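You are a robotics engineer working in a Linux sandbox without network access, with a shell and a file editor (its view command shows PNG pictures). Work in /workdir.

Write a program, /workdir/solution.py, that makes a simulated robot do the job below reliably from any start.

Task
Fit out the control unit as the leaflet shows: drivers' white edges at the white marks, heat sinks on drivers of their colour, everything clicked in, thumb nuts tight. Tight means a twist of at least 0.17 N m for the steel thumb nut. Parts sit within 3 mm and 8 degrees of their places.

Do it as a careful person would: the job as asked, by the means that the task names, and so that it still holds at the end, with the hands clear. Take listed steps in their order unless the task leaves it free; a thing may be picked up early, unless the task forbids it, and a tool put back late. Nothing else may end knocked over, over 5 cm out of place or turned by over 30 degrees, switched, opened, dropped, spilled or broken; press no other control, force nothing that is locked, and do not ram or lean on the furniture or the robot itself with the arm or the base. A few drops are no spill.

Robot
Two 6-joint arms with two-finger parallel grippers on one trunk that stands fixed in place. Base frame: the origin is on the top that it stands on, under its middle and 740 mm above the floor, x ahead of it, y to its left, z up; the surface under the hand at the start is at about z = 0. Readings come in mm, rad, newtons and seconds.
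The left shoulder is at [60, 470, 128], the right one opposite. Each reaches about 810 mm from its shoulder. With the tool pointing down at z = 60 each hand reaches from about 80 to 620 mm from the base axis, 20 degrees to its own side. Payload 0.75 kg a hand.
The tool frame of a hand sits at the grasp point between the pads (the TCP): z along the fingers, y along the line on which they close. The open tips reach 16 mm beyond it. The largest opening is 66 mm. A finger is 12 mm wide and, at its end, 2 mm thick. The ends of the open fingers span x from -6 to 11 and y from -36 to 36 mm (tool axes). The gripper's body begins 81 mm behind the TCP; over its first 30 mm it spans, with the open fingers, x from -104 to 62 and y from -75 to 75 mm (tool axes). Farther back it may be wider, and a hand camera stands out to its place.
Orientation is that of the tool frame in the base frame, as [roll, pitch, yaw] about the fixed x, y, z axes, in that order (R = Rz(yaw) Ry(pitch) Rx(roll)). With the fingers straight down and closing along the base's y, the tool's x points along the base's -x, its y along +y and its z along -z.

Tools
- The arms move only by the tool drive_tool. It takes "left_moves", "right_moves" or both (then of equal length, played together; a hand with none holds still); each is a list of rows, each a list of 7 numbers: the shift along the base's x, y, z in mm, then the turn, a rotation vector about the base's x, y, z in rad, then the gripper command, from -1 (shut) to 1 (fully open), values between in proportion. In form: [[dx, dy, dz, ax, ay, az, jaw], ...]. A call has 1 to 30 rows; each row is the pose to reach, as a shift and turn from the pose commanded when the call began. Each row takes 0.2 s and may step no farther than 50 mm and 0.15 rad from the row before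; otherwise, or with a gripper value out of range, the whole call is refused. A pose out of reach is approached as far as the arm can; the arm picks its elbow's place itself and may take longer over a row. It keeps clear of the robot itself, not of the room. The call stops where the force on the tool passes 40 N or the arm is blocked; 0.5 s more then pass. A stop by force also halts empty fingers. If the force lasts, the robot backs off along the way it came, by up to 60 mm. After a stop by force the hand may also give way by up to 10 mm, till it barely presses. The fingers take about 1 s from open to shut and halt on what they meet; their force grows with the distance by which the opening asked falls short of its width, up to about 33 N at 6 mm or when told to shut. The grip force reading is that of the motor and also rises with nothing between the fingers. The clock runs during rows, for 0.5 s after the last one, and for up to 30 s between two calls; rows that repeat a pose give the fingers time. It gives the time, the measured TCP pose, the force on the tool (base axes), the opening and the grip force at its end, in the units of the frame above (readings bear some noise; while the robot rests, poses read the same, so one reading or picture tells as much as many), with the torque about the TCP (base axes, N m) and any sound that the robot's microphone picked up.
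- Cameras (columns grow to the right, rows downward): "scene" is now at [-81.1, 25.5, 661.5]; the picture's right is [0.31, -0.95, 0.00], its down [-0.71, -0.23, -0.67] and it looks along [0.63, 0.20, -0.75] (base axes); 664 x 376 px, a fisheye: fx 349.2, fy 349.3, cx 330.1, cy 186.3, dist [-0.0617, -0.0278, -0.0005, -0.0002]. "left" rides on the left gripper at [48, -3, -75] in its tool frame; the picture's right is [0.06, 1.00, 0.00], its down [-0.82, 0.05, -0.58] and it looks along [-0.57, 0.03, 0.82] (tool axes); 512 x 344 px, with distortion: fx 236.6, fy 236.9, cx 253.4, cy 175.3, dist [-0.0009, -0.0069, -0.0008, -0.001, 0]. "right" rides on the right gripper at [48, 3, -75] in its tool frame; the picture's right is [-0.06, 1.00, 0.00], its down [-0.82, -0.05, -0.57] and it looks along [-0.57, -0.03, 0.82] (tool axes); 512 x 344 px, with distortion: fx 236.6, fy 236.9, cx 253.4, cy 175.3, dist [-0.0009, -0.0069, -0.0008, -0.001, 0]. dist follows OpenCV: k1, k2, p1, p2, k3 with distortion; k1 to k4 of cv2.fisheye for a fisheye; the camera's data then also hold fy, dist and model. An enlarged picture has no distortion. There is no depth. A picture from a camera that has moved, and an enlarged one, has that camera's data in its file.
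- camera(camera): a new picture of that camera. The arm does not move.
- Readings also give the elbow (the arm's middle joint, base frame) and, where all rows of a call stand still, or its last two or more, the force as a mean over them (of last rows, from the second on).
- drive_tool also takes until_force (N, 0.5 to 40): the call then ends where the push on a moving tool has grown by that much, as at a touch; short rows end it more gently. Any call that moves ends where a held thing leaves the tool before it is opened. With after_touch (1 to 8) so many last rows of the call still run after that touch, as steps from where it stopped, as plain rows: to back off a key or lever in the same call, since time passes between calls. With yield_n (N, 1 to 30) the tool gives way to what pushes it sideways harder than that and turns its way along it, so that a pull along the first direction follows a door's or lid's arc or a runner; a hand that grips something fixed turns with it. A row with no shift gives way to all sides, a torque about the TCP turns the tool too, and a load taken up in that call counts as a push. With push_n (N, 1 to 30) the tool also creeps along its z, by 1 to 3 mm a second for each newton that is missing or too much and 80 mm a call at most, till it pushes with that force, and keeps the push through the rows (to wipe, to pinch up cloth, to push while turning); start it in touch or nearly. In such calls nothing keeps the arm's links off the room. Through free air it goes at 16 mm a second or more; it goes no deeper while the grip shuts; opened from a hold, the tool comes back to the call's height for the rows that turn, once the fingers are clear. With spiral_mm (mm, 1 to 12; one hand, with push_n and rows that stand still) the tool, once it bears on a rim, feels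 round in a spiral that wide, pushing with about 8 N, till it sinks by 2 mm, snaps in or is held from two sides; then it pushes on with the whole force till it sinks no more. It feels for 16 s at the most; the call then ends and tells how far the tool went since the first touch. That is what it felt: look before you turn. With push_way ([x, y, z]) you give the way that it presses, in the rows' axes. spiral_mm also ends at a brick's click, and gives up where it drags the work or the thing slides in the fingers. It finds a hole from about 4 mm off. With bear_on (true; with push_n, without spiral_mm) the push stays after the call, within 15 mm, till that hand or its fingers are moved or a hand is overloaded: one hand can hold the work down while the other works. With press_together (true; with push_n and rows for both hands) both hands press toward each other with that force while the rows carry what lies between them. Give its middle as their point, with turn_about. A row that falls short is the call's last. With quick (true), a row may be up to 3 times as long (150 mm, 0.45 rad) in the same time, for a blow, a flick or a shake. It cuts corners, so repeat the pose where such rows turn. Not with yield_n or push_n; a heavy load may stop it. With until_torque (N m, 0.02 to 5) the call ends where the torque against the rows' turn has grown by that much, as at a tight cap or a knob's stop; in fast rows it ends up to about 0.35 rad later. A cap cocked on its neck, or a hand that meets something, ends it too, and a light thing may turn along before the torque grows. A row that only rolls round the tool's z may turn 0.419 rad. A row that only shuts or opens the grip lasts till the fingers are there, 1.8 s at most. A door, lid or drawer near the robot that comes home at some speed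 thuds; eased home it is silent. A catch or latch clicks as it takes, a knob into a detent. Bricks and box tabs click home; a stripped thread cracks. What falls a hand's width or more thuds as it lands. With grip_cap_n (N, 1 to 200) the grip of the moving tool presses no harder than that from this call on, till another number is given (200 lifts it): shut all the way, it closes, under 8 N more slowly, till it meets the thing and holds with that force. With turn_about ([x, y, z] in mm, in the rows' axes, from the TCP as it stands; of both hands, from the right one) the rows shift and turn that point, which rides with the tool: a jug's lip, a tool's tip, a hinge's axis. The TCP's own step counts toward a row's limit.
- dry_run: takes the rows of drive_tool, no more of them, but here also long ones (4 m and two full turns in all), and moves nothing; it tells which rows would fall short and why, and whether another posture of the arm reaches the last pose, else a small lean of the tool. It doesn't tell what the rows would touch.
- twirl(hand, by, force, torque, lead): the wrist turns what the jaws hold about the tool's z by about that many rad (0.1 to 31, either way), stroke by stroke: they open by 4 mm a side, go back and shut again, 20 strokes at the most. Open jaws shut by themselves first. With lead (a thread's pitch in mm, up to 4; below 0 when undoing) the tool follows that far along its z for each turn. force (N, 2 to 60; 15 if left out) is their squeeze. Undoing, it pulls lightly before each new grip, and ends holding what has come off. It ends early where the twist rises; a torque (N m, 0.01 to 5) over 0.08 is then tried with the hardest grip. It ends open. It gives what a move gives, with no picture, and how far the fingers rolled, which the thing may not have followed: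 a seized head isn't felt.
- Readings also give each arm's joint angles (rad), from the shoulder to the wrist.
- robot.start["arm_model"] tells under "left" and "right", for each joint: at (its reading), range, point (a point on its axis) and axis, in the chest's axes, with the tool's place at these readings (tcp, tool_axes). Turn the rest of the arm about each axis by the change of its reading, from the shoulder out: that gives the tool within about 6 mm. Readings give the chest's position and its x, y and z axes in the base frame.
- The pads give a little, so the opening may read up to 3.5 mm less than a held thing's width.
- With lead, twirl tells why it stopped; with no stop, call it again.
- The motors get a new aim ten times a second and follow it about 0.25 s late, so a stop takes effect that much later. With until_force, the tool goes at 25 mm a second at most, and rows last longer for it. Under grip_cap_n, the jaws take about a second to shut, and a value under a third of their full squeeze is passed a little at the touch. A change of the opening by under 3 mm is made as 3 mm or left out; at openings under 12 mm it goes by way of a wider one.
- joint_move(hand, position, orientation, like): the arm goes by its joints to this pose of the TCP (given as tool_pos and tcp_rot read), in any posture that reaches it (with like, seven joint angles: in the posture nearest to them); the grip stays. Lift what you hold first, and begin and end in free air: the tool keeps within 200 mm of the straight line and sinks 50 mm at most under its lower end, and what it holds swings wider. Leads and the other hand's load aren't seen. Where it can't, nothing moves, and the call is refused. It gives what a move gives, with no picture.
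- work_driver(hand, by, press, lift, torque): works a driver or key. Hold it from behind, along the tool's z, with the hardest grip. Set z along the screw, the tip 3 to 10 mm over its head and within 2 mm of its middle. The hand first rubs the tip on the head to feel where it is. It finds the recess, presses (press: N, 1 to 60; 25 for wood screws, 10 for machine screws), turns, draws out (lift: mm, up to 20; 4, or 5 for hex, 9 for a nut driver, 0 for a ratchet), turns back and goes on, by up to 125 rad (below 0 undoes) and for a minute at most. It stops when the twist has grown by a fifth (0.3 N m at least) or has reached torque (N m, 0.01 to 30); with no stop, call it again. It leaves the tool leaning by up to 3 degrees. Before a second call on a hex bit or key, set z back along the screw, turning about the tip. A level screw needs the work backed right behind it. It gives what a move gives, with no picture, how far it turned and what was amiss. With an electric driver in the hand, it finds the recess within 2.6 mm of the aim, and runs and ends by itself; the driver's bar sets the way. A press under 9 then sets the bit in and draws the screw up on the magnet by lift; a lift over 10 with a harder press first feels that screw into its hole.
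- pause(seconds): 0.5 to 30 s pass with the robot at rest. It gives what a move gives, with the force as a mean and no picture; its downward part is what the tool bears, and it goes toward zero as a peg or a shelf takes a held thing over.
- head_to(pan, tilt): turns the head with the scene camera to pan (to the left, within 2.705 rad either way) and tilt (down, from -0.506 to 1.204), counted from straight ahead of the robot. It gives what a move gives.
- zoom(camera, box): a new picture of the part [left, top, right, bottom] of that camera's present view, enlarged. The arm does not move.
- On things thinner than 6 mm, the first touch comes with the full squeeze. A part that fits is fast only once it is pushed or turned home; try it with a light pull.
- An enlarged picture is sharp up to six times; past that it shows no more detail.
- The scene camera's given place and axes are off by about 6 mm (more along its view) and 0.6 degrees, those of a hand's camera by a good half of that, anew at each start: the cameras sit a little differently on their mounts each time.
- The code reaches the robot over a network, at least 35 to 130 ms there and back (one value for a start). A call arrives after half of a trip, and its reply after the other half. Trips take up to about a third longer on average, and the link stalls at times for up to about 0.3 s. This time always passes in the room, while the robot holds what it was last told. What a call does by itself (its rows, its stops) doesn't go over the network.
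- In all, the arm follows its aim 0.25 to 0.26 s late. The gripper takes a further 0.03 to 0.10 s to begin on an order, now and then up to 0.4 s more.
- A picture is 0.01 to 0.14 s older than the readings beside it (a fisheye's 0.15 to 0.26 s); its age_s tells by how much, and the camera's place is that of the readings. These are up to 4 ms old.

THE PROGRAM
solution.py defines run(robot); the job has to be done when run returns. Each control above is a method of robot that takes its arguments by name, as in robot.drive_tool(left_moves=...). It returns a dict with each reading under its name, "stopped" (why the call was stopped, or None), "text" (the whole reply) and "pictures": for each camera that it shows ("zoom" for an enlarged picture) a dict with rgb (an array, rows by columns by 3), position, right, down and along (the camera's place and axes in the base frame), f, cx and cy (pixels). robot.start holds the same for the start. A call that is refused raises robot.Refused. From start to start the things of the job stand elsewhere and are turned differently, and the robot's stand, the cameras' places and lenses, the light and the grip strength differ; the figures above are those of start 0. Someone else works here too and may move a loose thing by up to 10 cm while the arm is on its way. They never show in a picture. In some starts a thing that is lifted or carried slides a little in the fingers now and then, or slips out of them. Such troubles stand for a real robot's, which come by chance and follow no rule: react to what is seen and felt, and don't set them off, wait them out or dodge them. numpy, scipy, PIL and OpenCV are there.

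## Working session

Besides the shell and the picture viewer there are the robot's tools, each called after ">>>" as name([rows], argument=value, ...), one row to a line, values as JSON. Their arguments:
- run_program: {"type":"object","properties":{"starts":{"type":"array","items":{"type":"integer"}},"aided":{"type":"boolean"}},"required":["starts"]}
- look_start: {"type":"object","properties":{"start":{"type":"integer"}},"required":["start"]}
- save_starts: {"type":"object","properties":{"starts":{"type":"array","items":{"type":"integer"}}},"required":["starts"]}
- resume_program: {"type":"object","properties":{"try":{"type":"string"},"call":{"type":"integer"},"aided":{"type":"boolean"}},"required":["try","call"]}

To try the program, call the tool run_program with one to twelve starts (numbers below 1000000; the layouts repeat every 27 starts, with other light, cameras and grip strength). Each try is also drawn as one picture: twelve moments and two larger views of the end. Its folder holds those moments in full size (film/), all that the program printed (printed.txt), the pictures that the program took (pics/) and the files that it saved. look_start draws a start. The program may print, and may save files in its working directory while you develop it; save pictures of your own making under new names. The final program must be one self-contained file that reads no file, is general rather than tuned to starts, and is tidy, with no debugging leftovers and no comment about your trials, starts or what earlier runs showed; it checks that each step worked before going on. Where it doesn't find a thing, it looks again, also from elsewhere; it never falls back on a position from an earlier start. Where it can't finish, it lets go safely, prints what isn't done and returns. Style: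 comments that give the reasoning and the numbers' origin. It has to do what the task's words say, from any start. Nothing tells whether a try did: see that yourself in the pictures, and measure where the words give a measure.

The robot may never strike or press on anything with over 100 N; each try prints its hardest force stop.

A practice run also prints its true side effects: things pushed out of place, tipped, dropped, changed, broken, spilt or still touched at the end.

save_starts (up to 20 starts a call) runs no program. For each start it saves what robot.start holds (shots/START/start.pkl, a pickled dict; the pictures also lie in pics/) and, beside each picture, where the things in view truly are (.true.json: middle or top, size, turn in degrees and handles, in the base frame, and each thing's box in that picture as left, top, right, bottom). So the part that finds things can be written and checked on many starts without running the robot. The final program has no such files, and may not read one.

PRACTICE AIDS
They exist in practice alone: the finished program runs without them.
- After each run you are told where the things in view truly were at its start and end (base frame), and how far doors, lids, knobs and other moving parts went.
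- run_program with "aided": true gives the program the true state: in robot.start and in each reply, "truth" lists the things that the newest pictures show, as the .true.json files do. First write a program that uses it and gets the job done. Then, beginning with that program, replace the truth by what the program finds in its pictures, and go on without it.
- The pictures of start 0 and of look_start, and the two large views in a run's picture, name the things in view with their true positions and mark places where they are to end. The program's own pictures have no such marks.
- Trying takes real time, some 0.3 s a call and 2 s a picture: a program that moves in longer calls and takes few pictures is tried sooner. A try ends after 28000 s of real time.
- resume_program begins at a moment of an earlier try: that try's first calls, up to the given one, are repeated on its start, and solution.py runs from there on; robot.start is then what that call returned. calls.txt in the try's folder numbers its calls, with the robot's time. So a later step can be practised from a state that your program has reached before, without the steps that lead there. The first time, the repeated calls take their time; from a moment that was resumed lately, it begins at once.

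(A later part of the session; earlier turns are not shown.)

View /workdir/m.png

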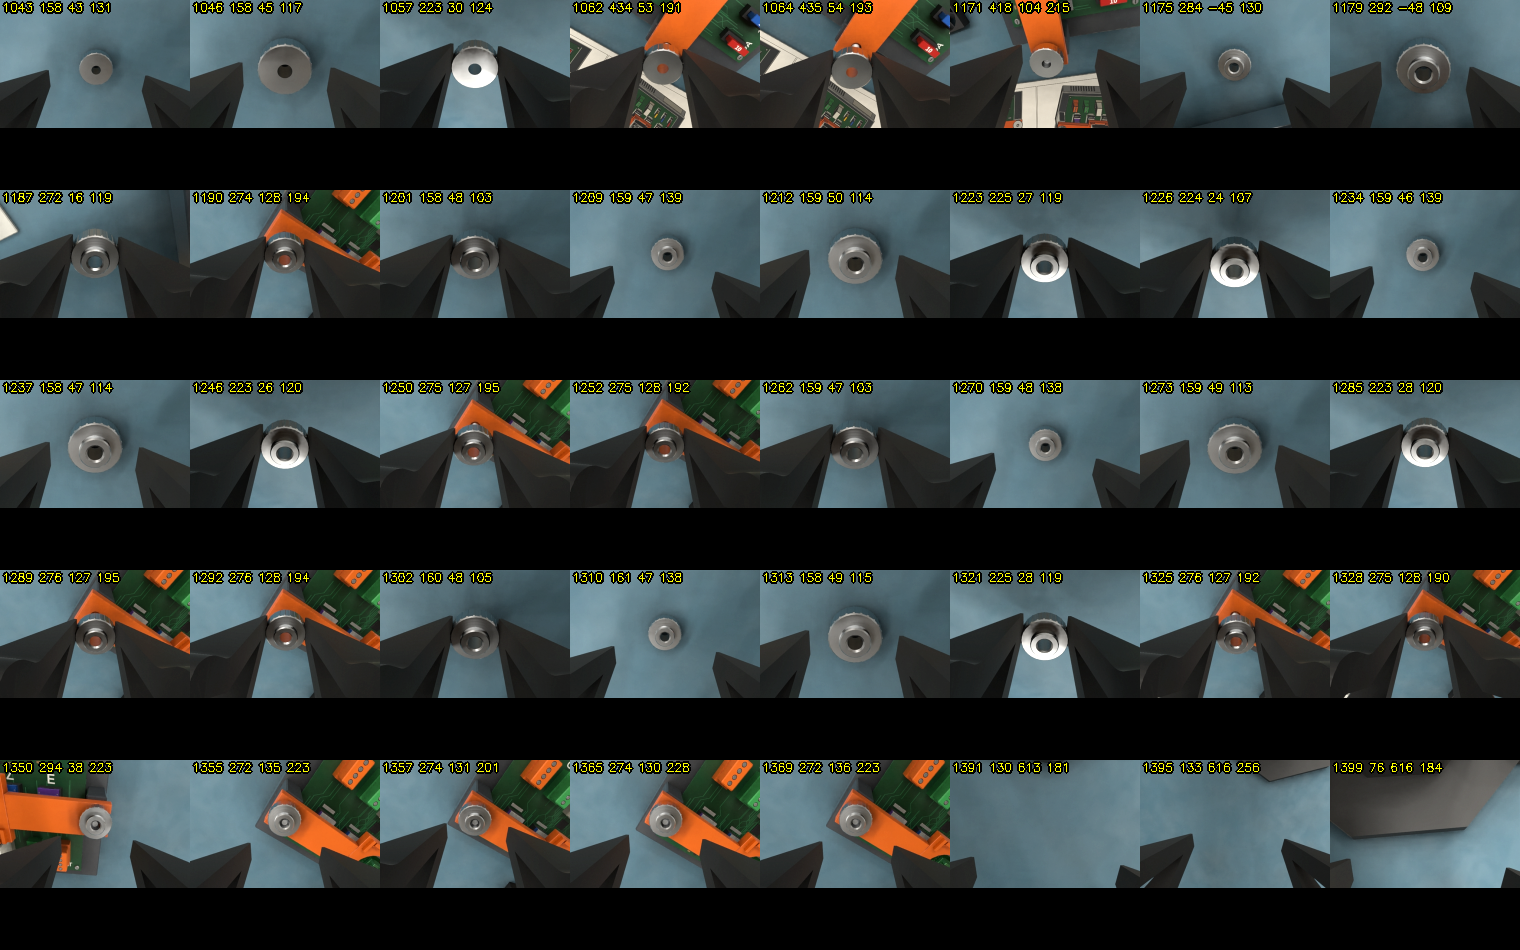

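```bash
cd /workdir; python3 dev/pm.py 072_start150 520 800 8 190; cat src/30_models.py | sed -n 1,210p
```

```text
32

# ------------------------------------------------------------------ the things of the job
# All sizes were measured from close pictures. A part's origin is the middle of the face that it sits on
# when it is fitted, with z up and x along the unit.

PCB_TOP, POST_TOP, STUD_TOP = 42.2, 76.2, 94.0
BACK_ROW, FRONT_ROW, POST_X = 22.0, -30.0, 95.0
# The leaflet's order, from the unit's -x end.
DRIVER_X = {'red': -54.0, 'green': -18.0, 'blue': 18.0, 'purple': 54.0}
FUSE_X = {'red': -70.0, 'blue': -47.0, 'yellow': -24.0}
RELAY_X = 4.0
BLOCK_X = {'green': 36.0, 'orange': 65.0}
SOCKET_TOP = {'driver': 50.65, 'fuse': 52.15, 'relay': 51.2, 'block': 53.2}
CHIP_TOP, CHIP_Y, BRIDGE_TOP, NUT_TOP = 7.4, 1.5, 8.8, 13.0
SIDES = (-1, 1)


def unit_solids():
    def socket(kind, x, y, width, depth, paint):
        return box(about(x, width), about(y, depth), (PCB_TOP, SOCKET_TOP[kind]), paint)

    solids = [box(210, 130, (6, 37.1), 'case'), box(170, 112.1, (39.6, PCB_TOP), 'pcb'),
              box(10, about(-6, 10), (PCB_TOP, 42.9), 'black'), socket('relay', RELAY_X, FRONT_ROW, 16.2, 28.1, 'white')]
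    for x in DRIVER_X.values():
        solids += [socket('driver', x, BACK_ROW, 20, 24, 'black'), box(about(x, 14.3), (4.85, 8.1), (PCB_TOP, 42.4), 'white')]
    solids += [socket('fuse', x, FRONT_ROW, 9, 22, 'black') for x in FUSE_X.values()]
    solids += [socket('block', x, FRONT_ROW, 14.1, 25.1, colour) for colour, x in BLOCK_X.items()]
    for side in SIDES:
        solids += [box(about(side * POST_X, 16), about(BACK_ROW, 30), (36, POST_TOP), 'case', 0.9),
                   disc(side * POST_X, BACK_ROW, 5.8, (POST_TOP, STUD_TOP), 'white', 12)]
        solids += [disc(side * 80, y, 5, (PCB_TOP, 43.6), 'steel', 10) for y in (-51, 51)]
    return solids


def driver_solids(colour):
    solids = [box(18, (-12.45, 12.5), (4, 5.4), colour), box(16.9, (-12.5, -8.73), (3.99, 5.85), 'white'),
              box(8.9, about(CHIP_Y, 8.9), (5.4, CHIP_TOP), 'black')]
    for side in SIDES:
        solids += [box(about(side * 6.35, 4.3), 23.6, (0, 4), colour)]
        solids += [box(about(side * 6.35, 0.65), about((k - 3.5) * 2.54, 0.65), (-5.8, 0), 'brass') for k in range(8)]
    return solids


def sink_solids(colour):
    return [box(14, 14, (0, 3.6), colour)] + [box(14, about(y, 2.4), (3, 13), colour) for y in (-5.8, 0, 5.8)]


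def fuse_solids(colour):
    return [box(4, 18, (0, 11), colour, 0.6), box(5, 19, (10.4, 12.4), colour, 0.3)] + [
        box(0.6, about(side * 4.7, 5.3), (-6.6, 0), 'brass') for side in SIDES]


def relay_solids(colour):
    return [box(14, 28, (0, 24), colour, 0.8)] + [box(about(side * 3.2, 0.6), about((k - 1.5) * 5.85, 2.6), (-5.8, 0), 'brass')
                                                   for side in SIDES for k in range(4)]


def block_solids(colour):
    return [box(12, 22, (0, 15), colour, 0.8), box(7, 18, (-7.8, 1), colour, 0.5)] + [
        disc(0, y, 3, (14, 15.05), 'white', 8, decal=True) for y in (-7.5, -2.5, 2.5, 7.5)]


def bridge_solids(colour):
    solids, top = [], (BRIDGE_TOP - 1, BRIDGE_TOP + 0.02)
    for s in SIDES:
        solids += [box((s * 28, s * 106), 26, (0, BRIDGE_TOP), colour), disc(s * POST_X, 0, 6.8, top, 'hole', 16, decal=True)]
        for t in SIDES:
            solids += [box((s * 21.9, s * 24.8), (t * 13, t * 24.8), (top[0], 13), colour),
                       box((s * 13, s * 20.5), (t * 21.9, t * 24.8), (top[0], 13), colour)]
    # The plate in the middle, as wedges round its hole.
    ways = [np.array([np.cos(a), np.sin(a)]) for a in np.arange(17) * np.pi / 8]
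    for pair in zip(ways, ways[1:]):
        ring = [p for way in pair for p in (17.2 * way, way / np.abs(way).max() * [28, 25])]
        solids.append(Solid([(*p, z) for p in ring for z in (0, BRIDGE_TOP)], colour))
    return solids


def nut_solids(colour):
    """Its polished sides mirror the mat."""
    return [disc(0, 0, 23.2, (12, NUT_TOP + 0.02), colour, decal=True), disc(0, 0, 23.1, (4.5, 12.5), 'mat'),
            disc(0, 0, 13.5, (0, 5), 'mat', 12), disc(0, 0, 6.55, (12, NUT_TOP + 0.04), 'hole', 16, decal=True)]


def fan_solids(colour):
    return [box(40, 40, (0, 15), colour, 0.4), disc(0, 0, 17.3, (14, 15.02), 'white', decal=True)]


def rack(length, sockets):
    """The parts came in two racks. sockets: x, width, depth, height, and the middles and width of its slots."""
    solids = [box(length, 44.5, (0, 2.5), 'white')]
    for x, width, depth, top, slots, slot in sockets:
        solids += [box(about(x, width), depth, (1, top), 'white')]
        solids += [box(about(x + dx, slot), depth - 4, (top - 1, top + 0.02), 'case', decal=True) for dx in slots]
    return Shape(solids, 1.5)


UNIT = Shape(unit_solids(), 1.5)
RACK_SEATS = [shift(x, 0, 11) for x in (-72, -24, 24, 72)]
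DRIVER_RACK = rack(191, [(T[0, 3], 20, 24, 11, (-6.35, 6.35), 2) for T in RACK_SEATS])
FUSE_RACK = rack(237, [(x, 9, 22, 12.5, (0,), 2.5) for x in (-99.5, -61, -22.5)] + [(17.5, 16, 28, 11.5, (-3.2, 3.2), 2.5)]
                 + [(x, 14, 25, 13.5, (0,), 8.5) for x in (61, 102.5)])
# The leaflet is an A3 board that leans back by 30 degrees; its origin is the middle of its foot. Its ends are found
# less surely than its foot, so it is taken to be 15 mm longer at each.
LEAFLET = Shape([Solid([(x, y, z) for y in (-225, 225) for x, z in ((0, 0), (150, 257), (200, 0))], 'white')], 6)
ARM_BASE = Shape([disc(0, 0, 220, (0, 22), 'case', 12), disc(0, 0, 150, (0, 190), 'case', 12), box((-220, 0), 130, (0, 90), 'case')], 8)
HEAD_POST = Shape([disc(5, 0, 110, (0, 12), 'steel', 12),
                   Solid([(x, y, z) for y in (-40, 40) for x, z in ((-40, 0), (45, 0), (-120, 400), (-40, 400))], 'case')], 8)
LYING = ry(np.pi / 2)


class Part:
    """A part of the job. seat is its place in the unit's frame; T is where it is, None while that is unknown."""

    def __init__(self, kind, colour, solids, seat, turns=2, lying=False):
        self.kind, self.colour, self.name = kind, colour, f'{colour} {kind}'
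        self.shape, self.seat, self.lying = Shape(solids(colour), 1.0 if kind == 'bridge' else 0.5), seat, lying
        self.paints = [colour] + ['brass'] * (kind == 'relay')     # on a rack as white as it is, its pins give it away
        self.turns = turns      # so many turns about its z leave it looking the same
        self.T = None
        self.seated = self.clicked = self.fitted = False        # it was left in its seat; it snapped; it was checked there
        self.hints, self.missed = [], []            # places where it may be, and where it was looked for in vain
        self.failures = collections.Counter()       # by arm and grasp
        self.refusals = self.doubts = self.detours = 0      # how often it did not go in, looked askew and was laid down
        self.heard = 0                              # how many sounds there had been when it was last set in
        # At this height above its seat it first meets something: with its pins, or on the studs or the lugs.
        self.rim = {'bridge': STUD_TOP - POST_TOP, 'nut': STUD_TOP - POST_TOP - BRIDGE_TOP, 'fan': 4.2}.get(kind, -self.shape.low[2])

    def misses(self, place):
        return sum(norm((place - missed)[:2]) < 20 for missed in self.missed)

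    def twins(self, T):
        return [T @ pose(rz(2 * np.pi * k / self.turns)) for k in range(self.turns)]

    def turned_like(self, T, like):
        """The same thing as at T, described by the pose that is nearest to like."""
        M = T[:3, :3].T @ like[:3, :3]
        angle, period = np.arctan2(M[1, 0] - M[0, 1], M[0, 0] + M[1, 1]), 2 * np.pi / self.turns
        return T @ pose(rz(angle if self.kind == 'nut' else period * round(angle / period)))

    def resting(self, R, spot):
        """Its pose when it is turned by R and rests on the level of that spot, with its middle over it."""
        middle = R @ self.shape.middle
        return pose(R, (spot[0] - middle[0], spot[1] - middle[1], spot[2] - (self.shape.corners @ R[2]).min()))

    def usual_poses(self, spot):
        yaws = np.arange(0, 360 / (1 if self.lying else self.turns), 6 if self.kind == 'bridge' else 15) * DEG
        return [self.resting(rz(yaw) @ (LYING if self.lying else np.eye(3)), spot) for yaw in yaws]

    def any_poses(self, spot):
        """Rotations some 25 degrees apart."""
        ups = [(0, 0), (np.pi, 0)] + [(lean * DEG, a) for lean, n in ((25, 6), (55, 10), (90, 12), (135, 8))
                                      for a in np.arange(0, 2 * np.pi / self.turns - 0.01, 2 * np.pi / n)]
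        return [self.resting(rz(yaw) @ ry(lean) @ rz(a), spot) for lean, a in ups for yaw in np.arange(0, 360, 24) * DEG]


def spot_under(place, unit_pose):
    """The spot on the table, or on the unit's board, under a place."""
    on_unit = (np.abs(carry(inv(unit_pose), place)[:2]) < UNIT.high[:2]).all()
    return np.array([place[0], place[1], PCB_TOP * on_unit])


def parts_in_order():
    """The leaflet's steps 2 to 9."""
    on_driver, on_bridge = SOCKET_TOP['driver'] + CHIP_TOP, POST_TOP + BRIDGE_TOP
    return [
        *(Part('driver', c, driver_solids, shift(x, BACK_ROW, SOCKET_TOP['driver']), 1) for c, x in DRIVER_X.items()),
        *(Part('sink', c, sink_solids, shift(x, BACK_ROW + CHIP_Y, on_driver)) for c, x in DRIVER_X.items()),
        *(Part('fuse', c, fuse_solids, shift(x, FRONT_ROW, SOCKET_TOP['fuse']), lying=True) for c, x in FUSE_X.items()),
        Part('relay', 'white', relay_solids, shift(RELAY_X, FRONT_ROW, SOCKET_TOP['relay']), lying=True),
        *(Part('block', c, block_solids, shift(x, FRONT_ROW, SOCKET_TOP['block']), lying=True) for c, x in BLOCK_X.items()),
        Part('bridge', 'orange', bridge_solids, shift(0, BACK_ROW, POST_TOP)),
        *(Part('nut', 'steel', nut_solids, shift(side * POST_X, BACK_ROW, on_bridge), 12) for side in SIDES),
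        Part('fan', 'black', fan_solids, shift(0, BACK_ROW, on_bridge), 4)]


# ------------------------------------------------------------------ the hand, in its tool frame

TIP = np.array([3.3, 0.0, 16.0])        # the middle between the fingers' ends, which are 10 mm wide


def finger_solids(opening):
    """Each finger is an A-frame. From its end, the inner face falls back by 0.10 mm a mm and the outer by 0.46."""
    solids = []
    for side in SIDES:
        def prism(*corners):
            return Solid([(x, side * (opening / 2 + y), z) for x, z in corners
                          for y in (0.103 * (16 - max(z, -34)), 1.8 + 0.455 * (16 - max(z, -34)))], 'finger')

        solids += [prism((3.3, 16), (8.3, 16), (17.9, -34), (8.2, -34), (2, -1.5)),
                   prism((3.3, 16), (-1.7, 16), (-20.1, -34), (-9.9, -34), (2, -1.5)),
                   prism((17.9, -34), (8.2, -34), (19, -58), (27, -60), (29, -52), (27, -46)),
                   prism((-20.1, -34), (-9.9, -34), (-18, -58), (-28, -58)), prism((-27, -56), (26, -56), (22, -70), (-22, -70))]
    return solids


@functools.cache
def fingers(opening):
    return Shape(finger_solids(opening), 0.7)


# Rail, camera, empty camera mount and wrist, each a little larger than it shows in pictures.
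HAND_BODY = Shape([box((-28, 30), 152, (-112, -68), 'black'), box((25, 64), 40, (-115, -64), 'black'),
                   box((-105, -20), 56, (-140, -80), 'black'), box(70, 84, (-235, -112), 'black')], 8)


@functools.cache
def hand_points(opening):
    """Points on the fingers, and on the rest of the hand."""
    on_fingers = fingers(2).edge_at[::5]
    return on_fingers + np.outer(np.sign(on_fingers[:, 1]), [0, opening / 2 - 1, 0]), HAND_BODY.edge_at
```

View /workdir/m.png

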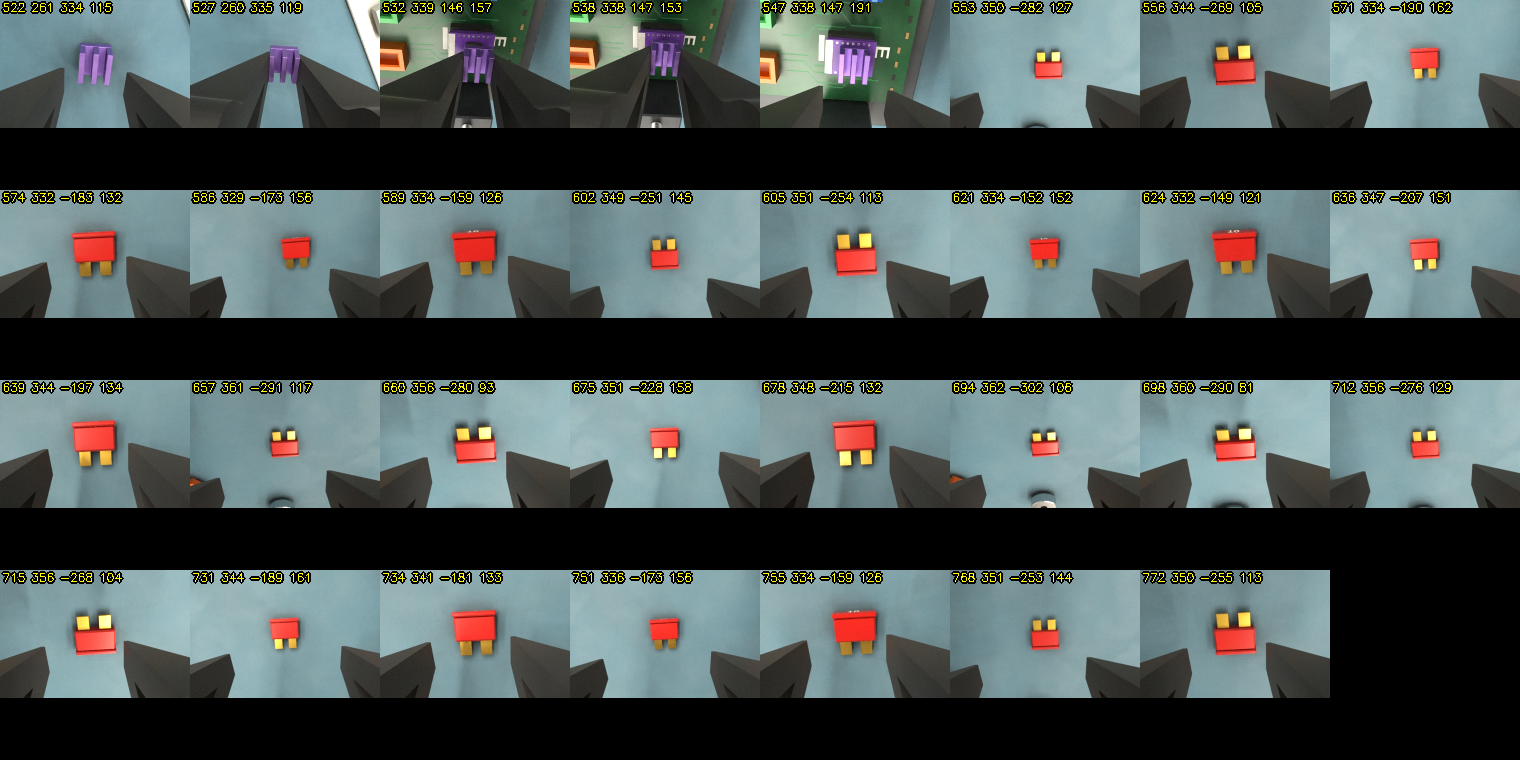

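```bash
cd /workdir; cat seq.sh dev/x_seq.py; cat src/65_grasps.py; sed -n 1,30p src/20_solids.py; sed -n 82,120p src/20_solids.py
```

```text
#!/bin/bash
# seq.sh "order" [state]
cd /workdir; (echo "ORDER=$1"; cat dev/x_seq.py) > /tmp/x_seq.py; ./build.sh /tmp/x_seq.py $2
def body(room):
    for k in ORDER:
        if not room.parts[k].fitted:
            room.install(room.parts[k]); room.link.do('pause',seconds=.5); checkpoint(room,room.parts[k].name)
def run(robot): harness(robot,Job,body)

# ------------------------------------------------------------------ ways to hold the parts

# T is the tool's pose in the part's frame; axis is the part's axis along which the fingers close.
Grasp = collections.namedtuple('Grasp', 'number T axis width upright cost')
# A way to work on a part that has the pose T, with the fingers opened so far.
Option = collections.namedtuple('Option', 'cost arm grasp T opening')

# For each kind: closing axis, the box whose two faces the pads may take, and a cost. The fuses, the relay and
# the blocks leave their upper ends free when held by their narrow sides: that is where the other hand takes them.
# Grasps that cost CARRY_ONLY or more are not for fitting, those of ASIDE_ONLY only for laying a part elsewhere.
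CARRY_ONLY, ASIDE_ONLY = 20, 40
PINCHES = {
    'driver': [(0, (18, 25, 0, 5.4), 0), (1, (18, 25, 0, 5.6), 4), (2, (18, 25, -5.8, CHIP_TOP), ASIDE_ONLY)],
    'sink': [(1, (14, 14, 0, 13), 0), (0, (14, 14, 0, 13), 1), (2, (14, 14, 0, 13), CARRY_ONLY)],
    'fuse': [(0, (4.4, 18, 0, 12.4), 0), (1, (4.6, 18.2, 0, 9), CARRY_ONLY), (2, (4.6, 18, -6.6, 12.4), ASIDE_ONLY)],
    'relay': [(0, (14, 28, 0, 24), 0), (1, (14, 28, 0, 18), CARRY_ONLY), (2, (14, 28, -5.8, 24), ASIDE_ONLY)],
    'block': [(0, (12, 22, 0, 15), 0), (1, (12, 22, 0, 11), CARRY_ONLY), (2, (12, 22, -7.8, 15), ASIDE_ONLY)],
    'bridge': [(1, (40, 50, 0, BRIDGE_TOP), 0)],
    'nut': [(axis, (23.6, 23.6, 0, NUT_TOP), 0 if axis < 2 else ASIDE_ONLY) for axis in range(3)],
    'fan': [(axis, (40, 40, 0, 15), 0) for axis in (0, 1)] + [(2, (40, 40, 0, 15), CARRY_ONLY)],
}
HANDS_APART = 20.0
STRETCHED = 0.9                 # below this angle the elbow turns by over 10 mrad for each mm that the wrist goes in or out
DEEPEST, SPARE = 9.5, 0.8       # how far the tips go down a face at most, and how far they stay from its end


@functools.cache
def grasps_of(kind):
    """The hand may tilt about the line between its pads. If it comes askew, the pads turn the part as they shut."""
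    grasps = []
    for axis, (width, depth, low, high), cost in PINCHES[kind]:
        size, middle = np.array([width, depth, high - low]), np.array([0, 0, (low + high) / 2])
        for k, sign, flip, tilt, skew in itertools.product(np.delete(range(3), axis), SIDES, SIDES, np.arange(-48, 49, 8) * DEG, (0, -0.35, 0.35)):
            straight = sign * np.eye(3)[k]
            closing = rotation(skew * straight)[:, axis]
            z = rotation(tilt * closing) @ straight
            R = np.column_stack([np.cross(flip * closing, z), flip * closing, z])
            # Of a tilted tip, the lower corner counts; the pad's middle stays on the middle of the face.
            deep = min(DEEPEST, size[k] - SPARE - 5 * abs(np.sin(tilt)))
            tip = middle + straight * (0.7 * deep - size[k] / 2) + z * 0.3 * deep / np.cos(tilt)
            # A nut must lie on the axis that the wrist rolls about.
            T = pose(R, tip - R @ (TIP * [kind != 'nut', 1, 1]))
            awkward = abs(tilt) / DEG * 0.12 + max(abs(tilt) / DEG - 32, 0) * 0.3 + CARRY_ONLY * (kind == 'nut' and tilt != 0 and not cost)
            grasps.append(Grasp(len(grasps), T, axis, size[axis] + 20 * abs(skew), straight[2] < 0,
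                                (ASIDE_ONLY + 10 if skew else cost) + awkward))
    return grasps


def pokes_of(part, lean):
    """Like grasps, but with the shut fingertips on its top, across a heat sink's fins. A part that has wedged
    askew comes free when its higher end is pressed; lean is its turn about its x and y."""
    uphill = np.clip(np.array([-lean[1], lean[0]]) / (4 * DEG), -1, 1)
    top = np.r_[uphill * np.maximum(part.shape.high[:2] - [4, 5], 0), part.shape.high[2]]
    return [grasp._replace(T=pose(grasp.T[:3, :3], top - grasp.T[:3, :3] @ TIP), width=0.0)
            for grasp in grasps_of(part.kind) if grasp.upright and grasp.axis == 0 and grasp.cost < CARRY_ONLY]


def pulled_back(T, distance):
    return T @ shift(z=-distance)


@functools.cache
def hands_apart(kind, first, second):
    """The room between two hands that hold a part by these of its grasps; 0 if their fingers would touch."""
    a, b = grasps_of(kind)[first], grasps_of(kind)[second]
    if nearest(carry(b.T, hand_points(round(b.width + 6))[0]), [(fingers(round(a.width)), a.T)], 5) < 0:
        return 0.0
    return min(nearest(carry(p.T, np.vstack(hand_points(round(p.width + 10)))), [(HAND_BODY, q.T)]) for p, q in ((a, b), (b, a)))


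class Planner(Room):
    def options(self, arm, part, twins, grasps, rise):
        """The ways in which the arm can work on the part at one of its twin poses and rise straight up from there, best first."""
        bodies = [(shape, at) for shape, at in self.bodies(but=part) if norm(carry(at, shape.middle) - twins[0][:3, 3]) < shape.radius + 400]
        # Far from the unit the arm's heights are some mm off; the table is then as low as the part seems to lie.
        found, floor = [], min(carry(twins[0], part.shape.corners)[:, 2].min(), 0)
        for twin, grasp in itertools.product(twins, grasps):
            tool = twin @ grasp.T
            lean = np.arccos(np.clip(-tool[2, 2], -1, 1))
            if lean > 60 * DEG:
                continue
            q, above = arm.solve(tool), arm.solve(shift(z=rise) @ tool)
            free = min(slack(q), slack(above))
            if free < 0 or abs(q[5] - above[5]) > 1:
                continue
            for play, cost in ((5.0, 0), (2.5, 3)):
                opening = max(grasp.width + 2 * play, 13)
                fingers_room, hand_room = self.clearance(arm, q, opening, bodies)
                fingers_room = min(fingers_room, carry(tool, hand_points(round(opening))[0])[:, 2].min() - floor + 0.3)
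                if fingers_room > 0.4 and hand_room > 5 and arm.allowed(tool, 3):
                    cost += 6 * (not arm.allowed(tool, 11)) + 4 * part.failures[arm.side, grasp.number]
                    cost += grasp.cost + lean / DEG * 0.05 + 25 * max(0.25 - free, 0) + 0.3 * max(25 - hand_room, 0) + 0.1 * abs(q[5])
                    found.append(Option(cost, arm, grasp, twin, opening))
                    break
        return sorted(found, key=lambda option: option.cost)

    def fittings(self, part):
        """The ways to set the part into its seat. A nut is turned about the tool's axis, so the hand can't tilt against
        it; where no arm reaches its stud upright, both lean a little, which the pads take up."""
        seat, grasps = self.unit @ part.seat, [grasp for grasp in grasps_of(part.kind) if grasp.upright and grasp.cost < CARRY_ONLY]
        for lean in range(8) if part.kind == 'nut' else (0,):
            found = []
            for arm in self.arms:
                R = rotation(lean * DEG * unit(np.cross(UP, SHOULDER[arm.side] - seat[:3, 3]))) @ seat[:3, :3]
                found += self.options(arm, part, part.twins(pose(R, seat[:3, 3])), grasps, part.rim + 11)
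            if found:
                break
        if part.kind == 'nut':
            # Rolls upset a stretched arm, so they are left to the other one if that is less so.
            elbows = [option.arm.solve(option.T @ option.grasp.T)[2] for option in found]
            found = [option for option, elbow in zip(found, elbows) if elbow > min(STRETCHED, max(elbows) - 0.15)]
        return sorted(found, key=lambda option: option.cost)

    def takings(self, part, T, limit=ASIDE_ONLY):
        twins, grasps = part.twins(T)[:3] if part.kind == 'nut' else [T], [grasp for grasp in grasps_of(part.kind) if grasp.cost < limit]
        return sorted((option for arm in self.arms for option in self.options(arm, part, twins, grasps, 8)), key=lambda option: option.cost)

    def meeting(self, part, giver, given, taker, taken):
        """A pose in the air at which one hand can take the part from the other, given the two grasps."""
        a, b = given.T[:3, 2], taken.T[:3, 2]
        apart = unit(a - b)
        down = unit(a + b) if norm(a + b) > 0.1 else given.T[:3, 0]
        own, across = np.column_stack([apart, down, np.cross(apart, down)]), unit(SHOULDER[taker.side] - SHOULDER[giver.side])
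        found, bodies = [], self.bodies(but=part)
        for x, y, z, yaw, swing in itertools.product((170, 230, 290), (-90, 0, 90), (90, 150, 210), (-0.5, 0, 0.5), np.arange(-1.2, 1.3, 0.4)):
            R = rz(yaw) @ ry(swing) @ np.column_stack([across, -UP, np.cross(across, -UP)]) @ own.T
            T = pose(R, (x, y, z))
            postures = giver.solve(T @ given.T), taker.solve(T @ taken.T), taker.solve(pulled_back(T @ taken.T, 60))
            free = min(map(slack, postures))
            if free > 0.08:
                found.append((z / 60 + abs(swing) + abs(yaw) + 15 * max(0.35 - free, 0), T, postures))
        for _, T, postures in sorted(found, key=lambda entry: entry[0])[:60]:
            if all(min(self.clearance(arm, q, 40, bodies)) > 25 for arm, q in zip((giver, taker, taker), postures)):
                return T
        return None

    def route(self, part, takings, fittings):
        """The best way from one of the takings to the seat: (taking, meeting or None, fitting), or None if there is none."""
        pairs = sorted(itertools.product(takings, fittings), key=lambda pair: pair[0].cost + pair[1].cost)
        for taking, fitting in pairs:
            if taking.arm is fitting.arm and taking.grasp is fitting.grasp:
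                return taking, None, fitting
        # What stands upright is better laid down within the other arm's reach than passed on in the air.
        crossed = [(taking, fitting, hands_apart(part.kind, taking.grasp.number, fitting.grasp.number)) for taking, fitting in pairs
                   if taking.arm is not fitting.arm and taking.grasp.axis != fitting.grasp.axis and not taking.grasp.upright]
        crossed.sort(key=lambda entry: entry[0].cost + entry[1].cost + 0.3 * max(HANDS_APART + 15 - entry[2], 0))
        for taking, fitting, _ in [entry for entry in crossed if entry[2] > HANDS_APART][:8]:
            meeting = self.meeting(part, taking.arm, taking.grasp, fitting.arm, fitting.grasp)
            if meeting is not None:
                return taking, meeting, fitting
        return None

    def free_poses(self, part, T, hand):
        """Poses on free spots between the arms: on the side that is lowest at T, then on those it usually lies on,
        and at last just as it hangs in a hand that points along hand and is turned upright."""
        bodies = self.bodies(but=part)
        upper = np.abs(T[2, :3]).argmax()
        sides = [(upper, np.sign(T[2, upper]))] + ([(0, 1), (0, -1)] if part.lying else [(2, 1)])
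        for up in [sign * T[:3, axis] for axis, sign in dict.fromkeys(sides)] + [-hand]:
            level, rests = Rotation.align_vectors([UP], [up])[0].as_matrix() @ T[:3, :3], []
            for yaw in np.arange(12) * np.pi / 6:
                spots = []
                for x, y in itertools.product(range(120, 440, 25), range(-200, 201, 25)):
                    rest = part.resting(rz(yaw) @ level, (x, y, 0))
                    room = nearest(carry(rest, part.shape.edge_at[::25]), bodies, 45)
                    if room > 12:
                        spots.append((np.hypot(x - 180, 2.5 * y) / 10 - room + norm(gap(T, rest)[3:]), rest))
                spots.sort(key=lambda entry: entry[0])
                rests += spots[:24:8]
            yield from (rest for _, rest in sorted(rests, key=lambda entry: entry[0]))

    def detour(self, part, takings, fittings):
        """A way to take the part and to lay it down where a route begins, or failing that anywhere: (taking, laying) or None."""
        def layings(taking, rest):
            # If the fingertips reach past the part, it is let go of that much above the table.
            rest = rest @ inv(takings[0].T) @ taking.T
            below = -carry(rest @ taking.grasp.T, hand_points(round(taking.grasp.width + 10))[0])[:, 2].min()
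            return self.options(taking.arm, part, [shift(z=max(below + 1, 0)) @ rest], [taking.grasp], 8)

        anywhere = None
        for rest in self.free_poses(part, takings[0].T, (takings[0].T @ takings[0].grasp.T)[:3, 2]) if takings else ():
            ways = [(taking, laying) for taking in takings[:40] for laying in layings(taking, rest)]
            if ways:
                way = min(ways, key=lambda way: way[0].cost + way[1].cost)
                anywhere = anywhere or way
                if self.route(part, self.takings(part, rest), fittings):
                    return way
        return anywhere

# ------------------------------------------------------------------ shapes made of convex solids

# Colours of faces that look up, as the cameras show them under neutral light (RGB).
PAINTS = {
    'mat': (88, 112, 124), 'black': (48, 46, 45), 'finger': (30, 30, 30), 'case': (72, 70, 73),
    'pcb': (45, 92, 52), 'white': (225, 220, 208), 'steel': (120, 118, 116), 'brass': (160, 128, 50),
    'red': (190, 42, 36), 'green': (58, 160, 72), 'blue': (35, 80, 180), 'purple': (120, 60, 170),
    'yellow': (222, 182, 32), 'orange': (225, 105, 42), 'hole': (16, 16, 16),
}
PAINT_NO = {name: i for i, name in enumerate(PAINTS)}
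PAINT_RGB = np.array(list(PAINTS.values()), float)


class Solid:
    """The convex hull of some points. A decal is drawn but takes no room."""

    def __init__(self, points, paint, decal=False):
        self.points = np.array(points, float)
        self.paint, self.decal = PAINT_NO[paint], decal
        planes = []
        for e in ConvexHull(self.points).equations:
            if not any(np.abs(e - known).max() < 1e-4 for known in planes):
                planes.append(e)
        self.planes = np.array(planes)
        self.middle = (self.points.min(0) + self.points.max(0)) / 2
        self.radius = np.linalg.norm(self.points - self.middle, axis=1).max()
        on = np.abs(self.points @ self.planes[:, :3].T + self.planes[:, 3]) < 1e-4
        shared = np.triu(on.astype(int) @ on.T.astype(int), 1)
        self.edges = [(a, b, *np.flatnonzero(on[a] & on[b])[:2]) for a, b in np.argwhere(shared >= 2)]


def cast(bodies, origin, rays):
    """First hit of each unit ray on the (shape, pose) pairs: depth, paint, normal and number of the body."""
    n = len(rays)
    depth, paint, body = np.full(n, np.inf), np.zeros(n, int), np.full(n, -1)
    normal = np.tile([0.0, 0.0, 1.0], (n, 1))

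    def passing(middle, radius, d):
        along = d @ middle
        return (middle @ middle - along * along < radius * radius) & (along > -radius)

    for k, (shape, T) in enumerate(bodies):
        R = T[:3, :3]
        o = (origin - T[:3, 3]) @ R
        chosen = np.flatnonzero(passing(carry(T, shape.middle) - origin, shape.radius, rays))
        local = rays[chosen] @ R
        for s in shape.solids if len(chosen) else ():
            near = np.flatnonzero(passing(s.middle - o, s.radius, local))
            if not len(near):
                continue
            slope = local[near] @ s.planes[:, :3].T
            t = -(s.planes[:, :3] @ o + s.planes[:, 3]) / np.where(slope == 0, 1e-12, slope)
            entering = np.where(slope < 0, t, -np.inf)
            face = entering.argmax(1)
            enter = entering[np.arange(len(near)), face]
            index = chosen[near]
            hit = (enter < np.where(slope < 0, np.inf, t).min(1)) & (enter > 0) & (enter < depth[index])
            index = index[hit]
            depth[index], paint[index], body[index] = enter[hit], s.paint, k
            normal[index] = s.planes[face[hit], :3] @ R.T
    return depth, paint, normal, body


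def shaded(paint, normal):
    """The light comes from above: upright faces show about half as bright as those that look up."""
    return PAINT_RGB[paint] * (0.5 + 0.5 * np.clip(normal[:, 2:], -0.3, 1))
```

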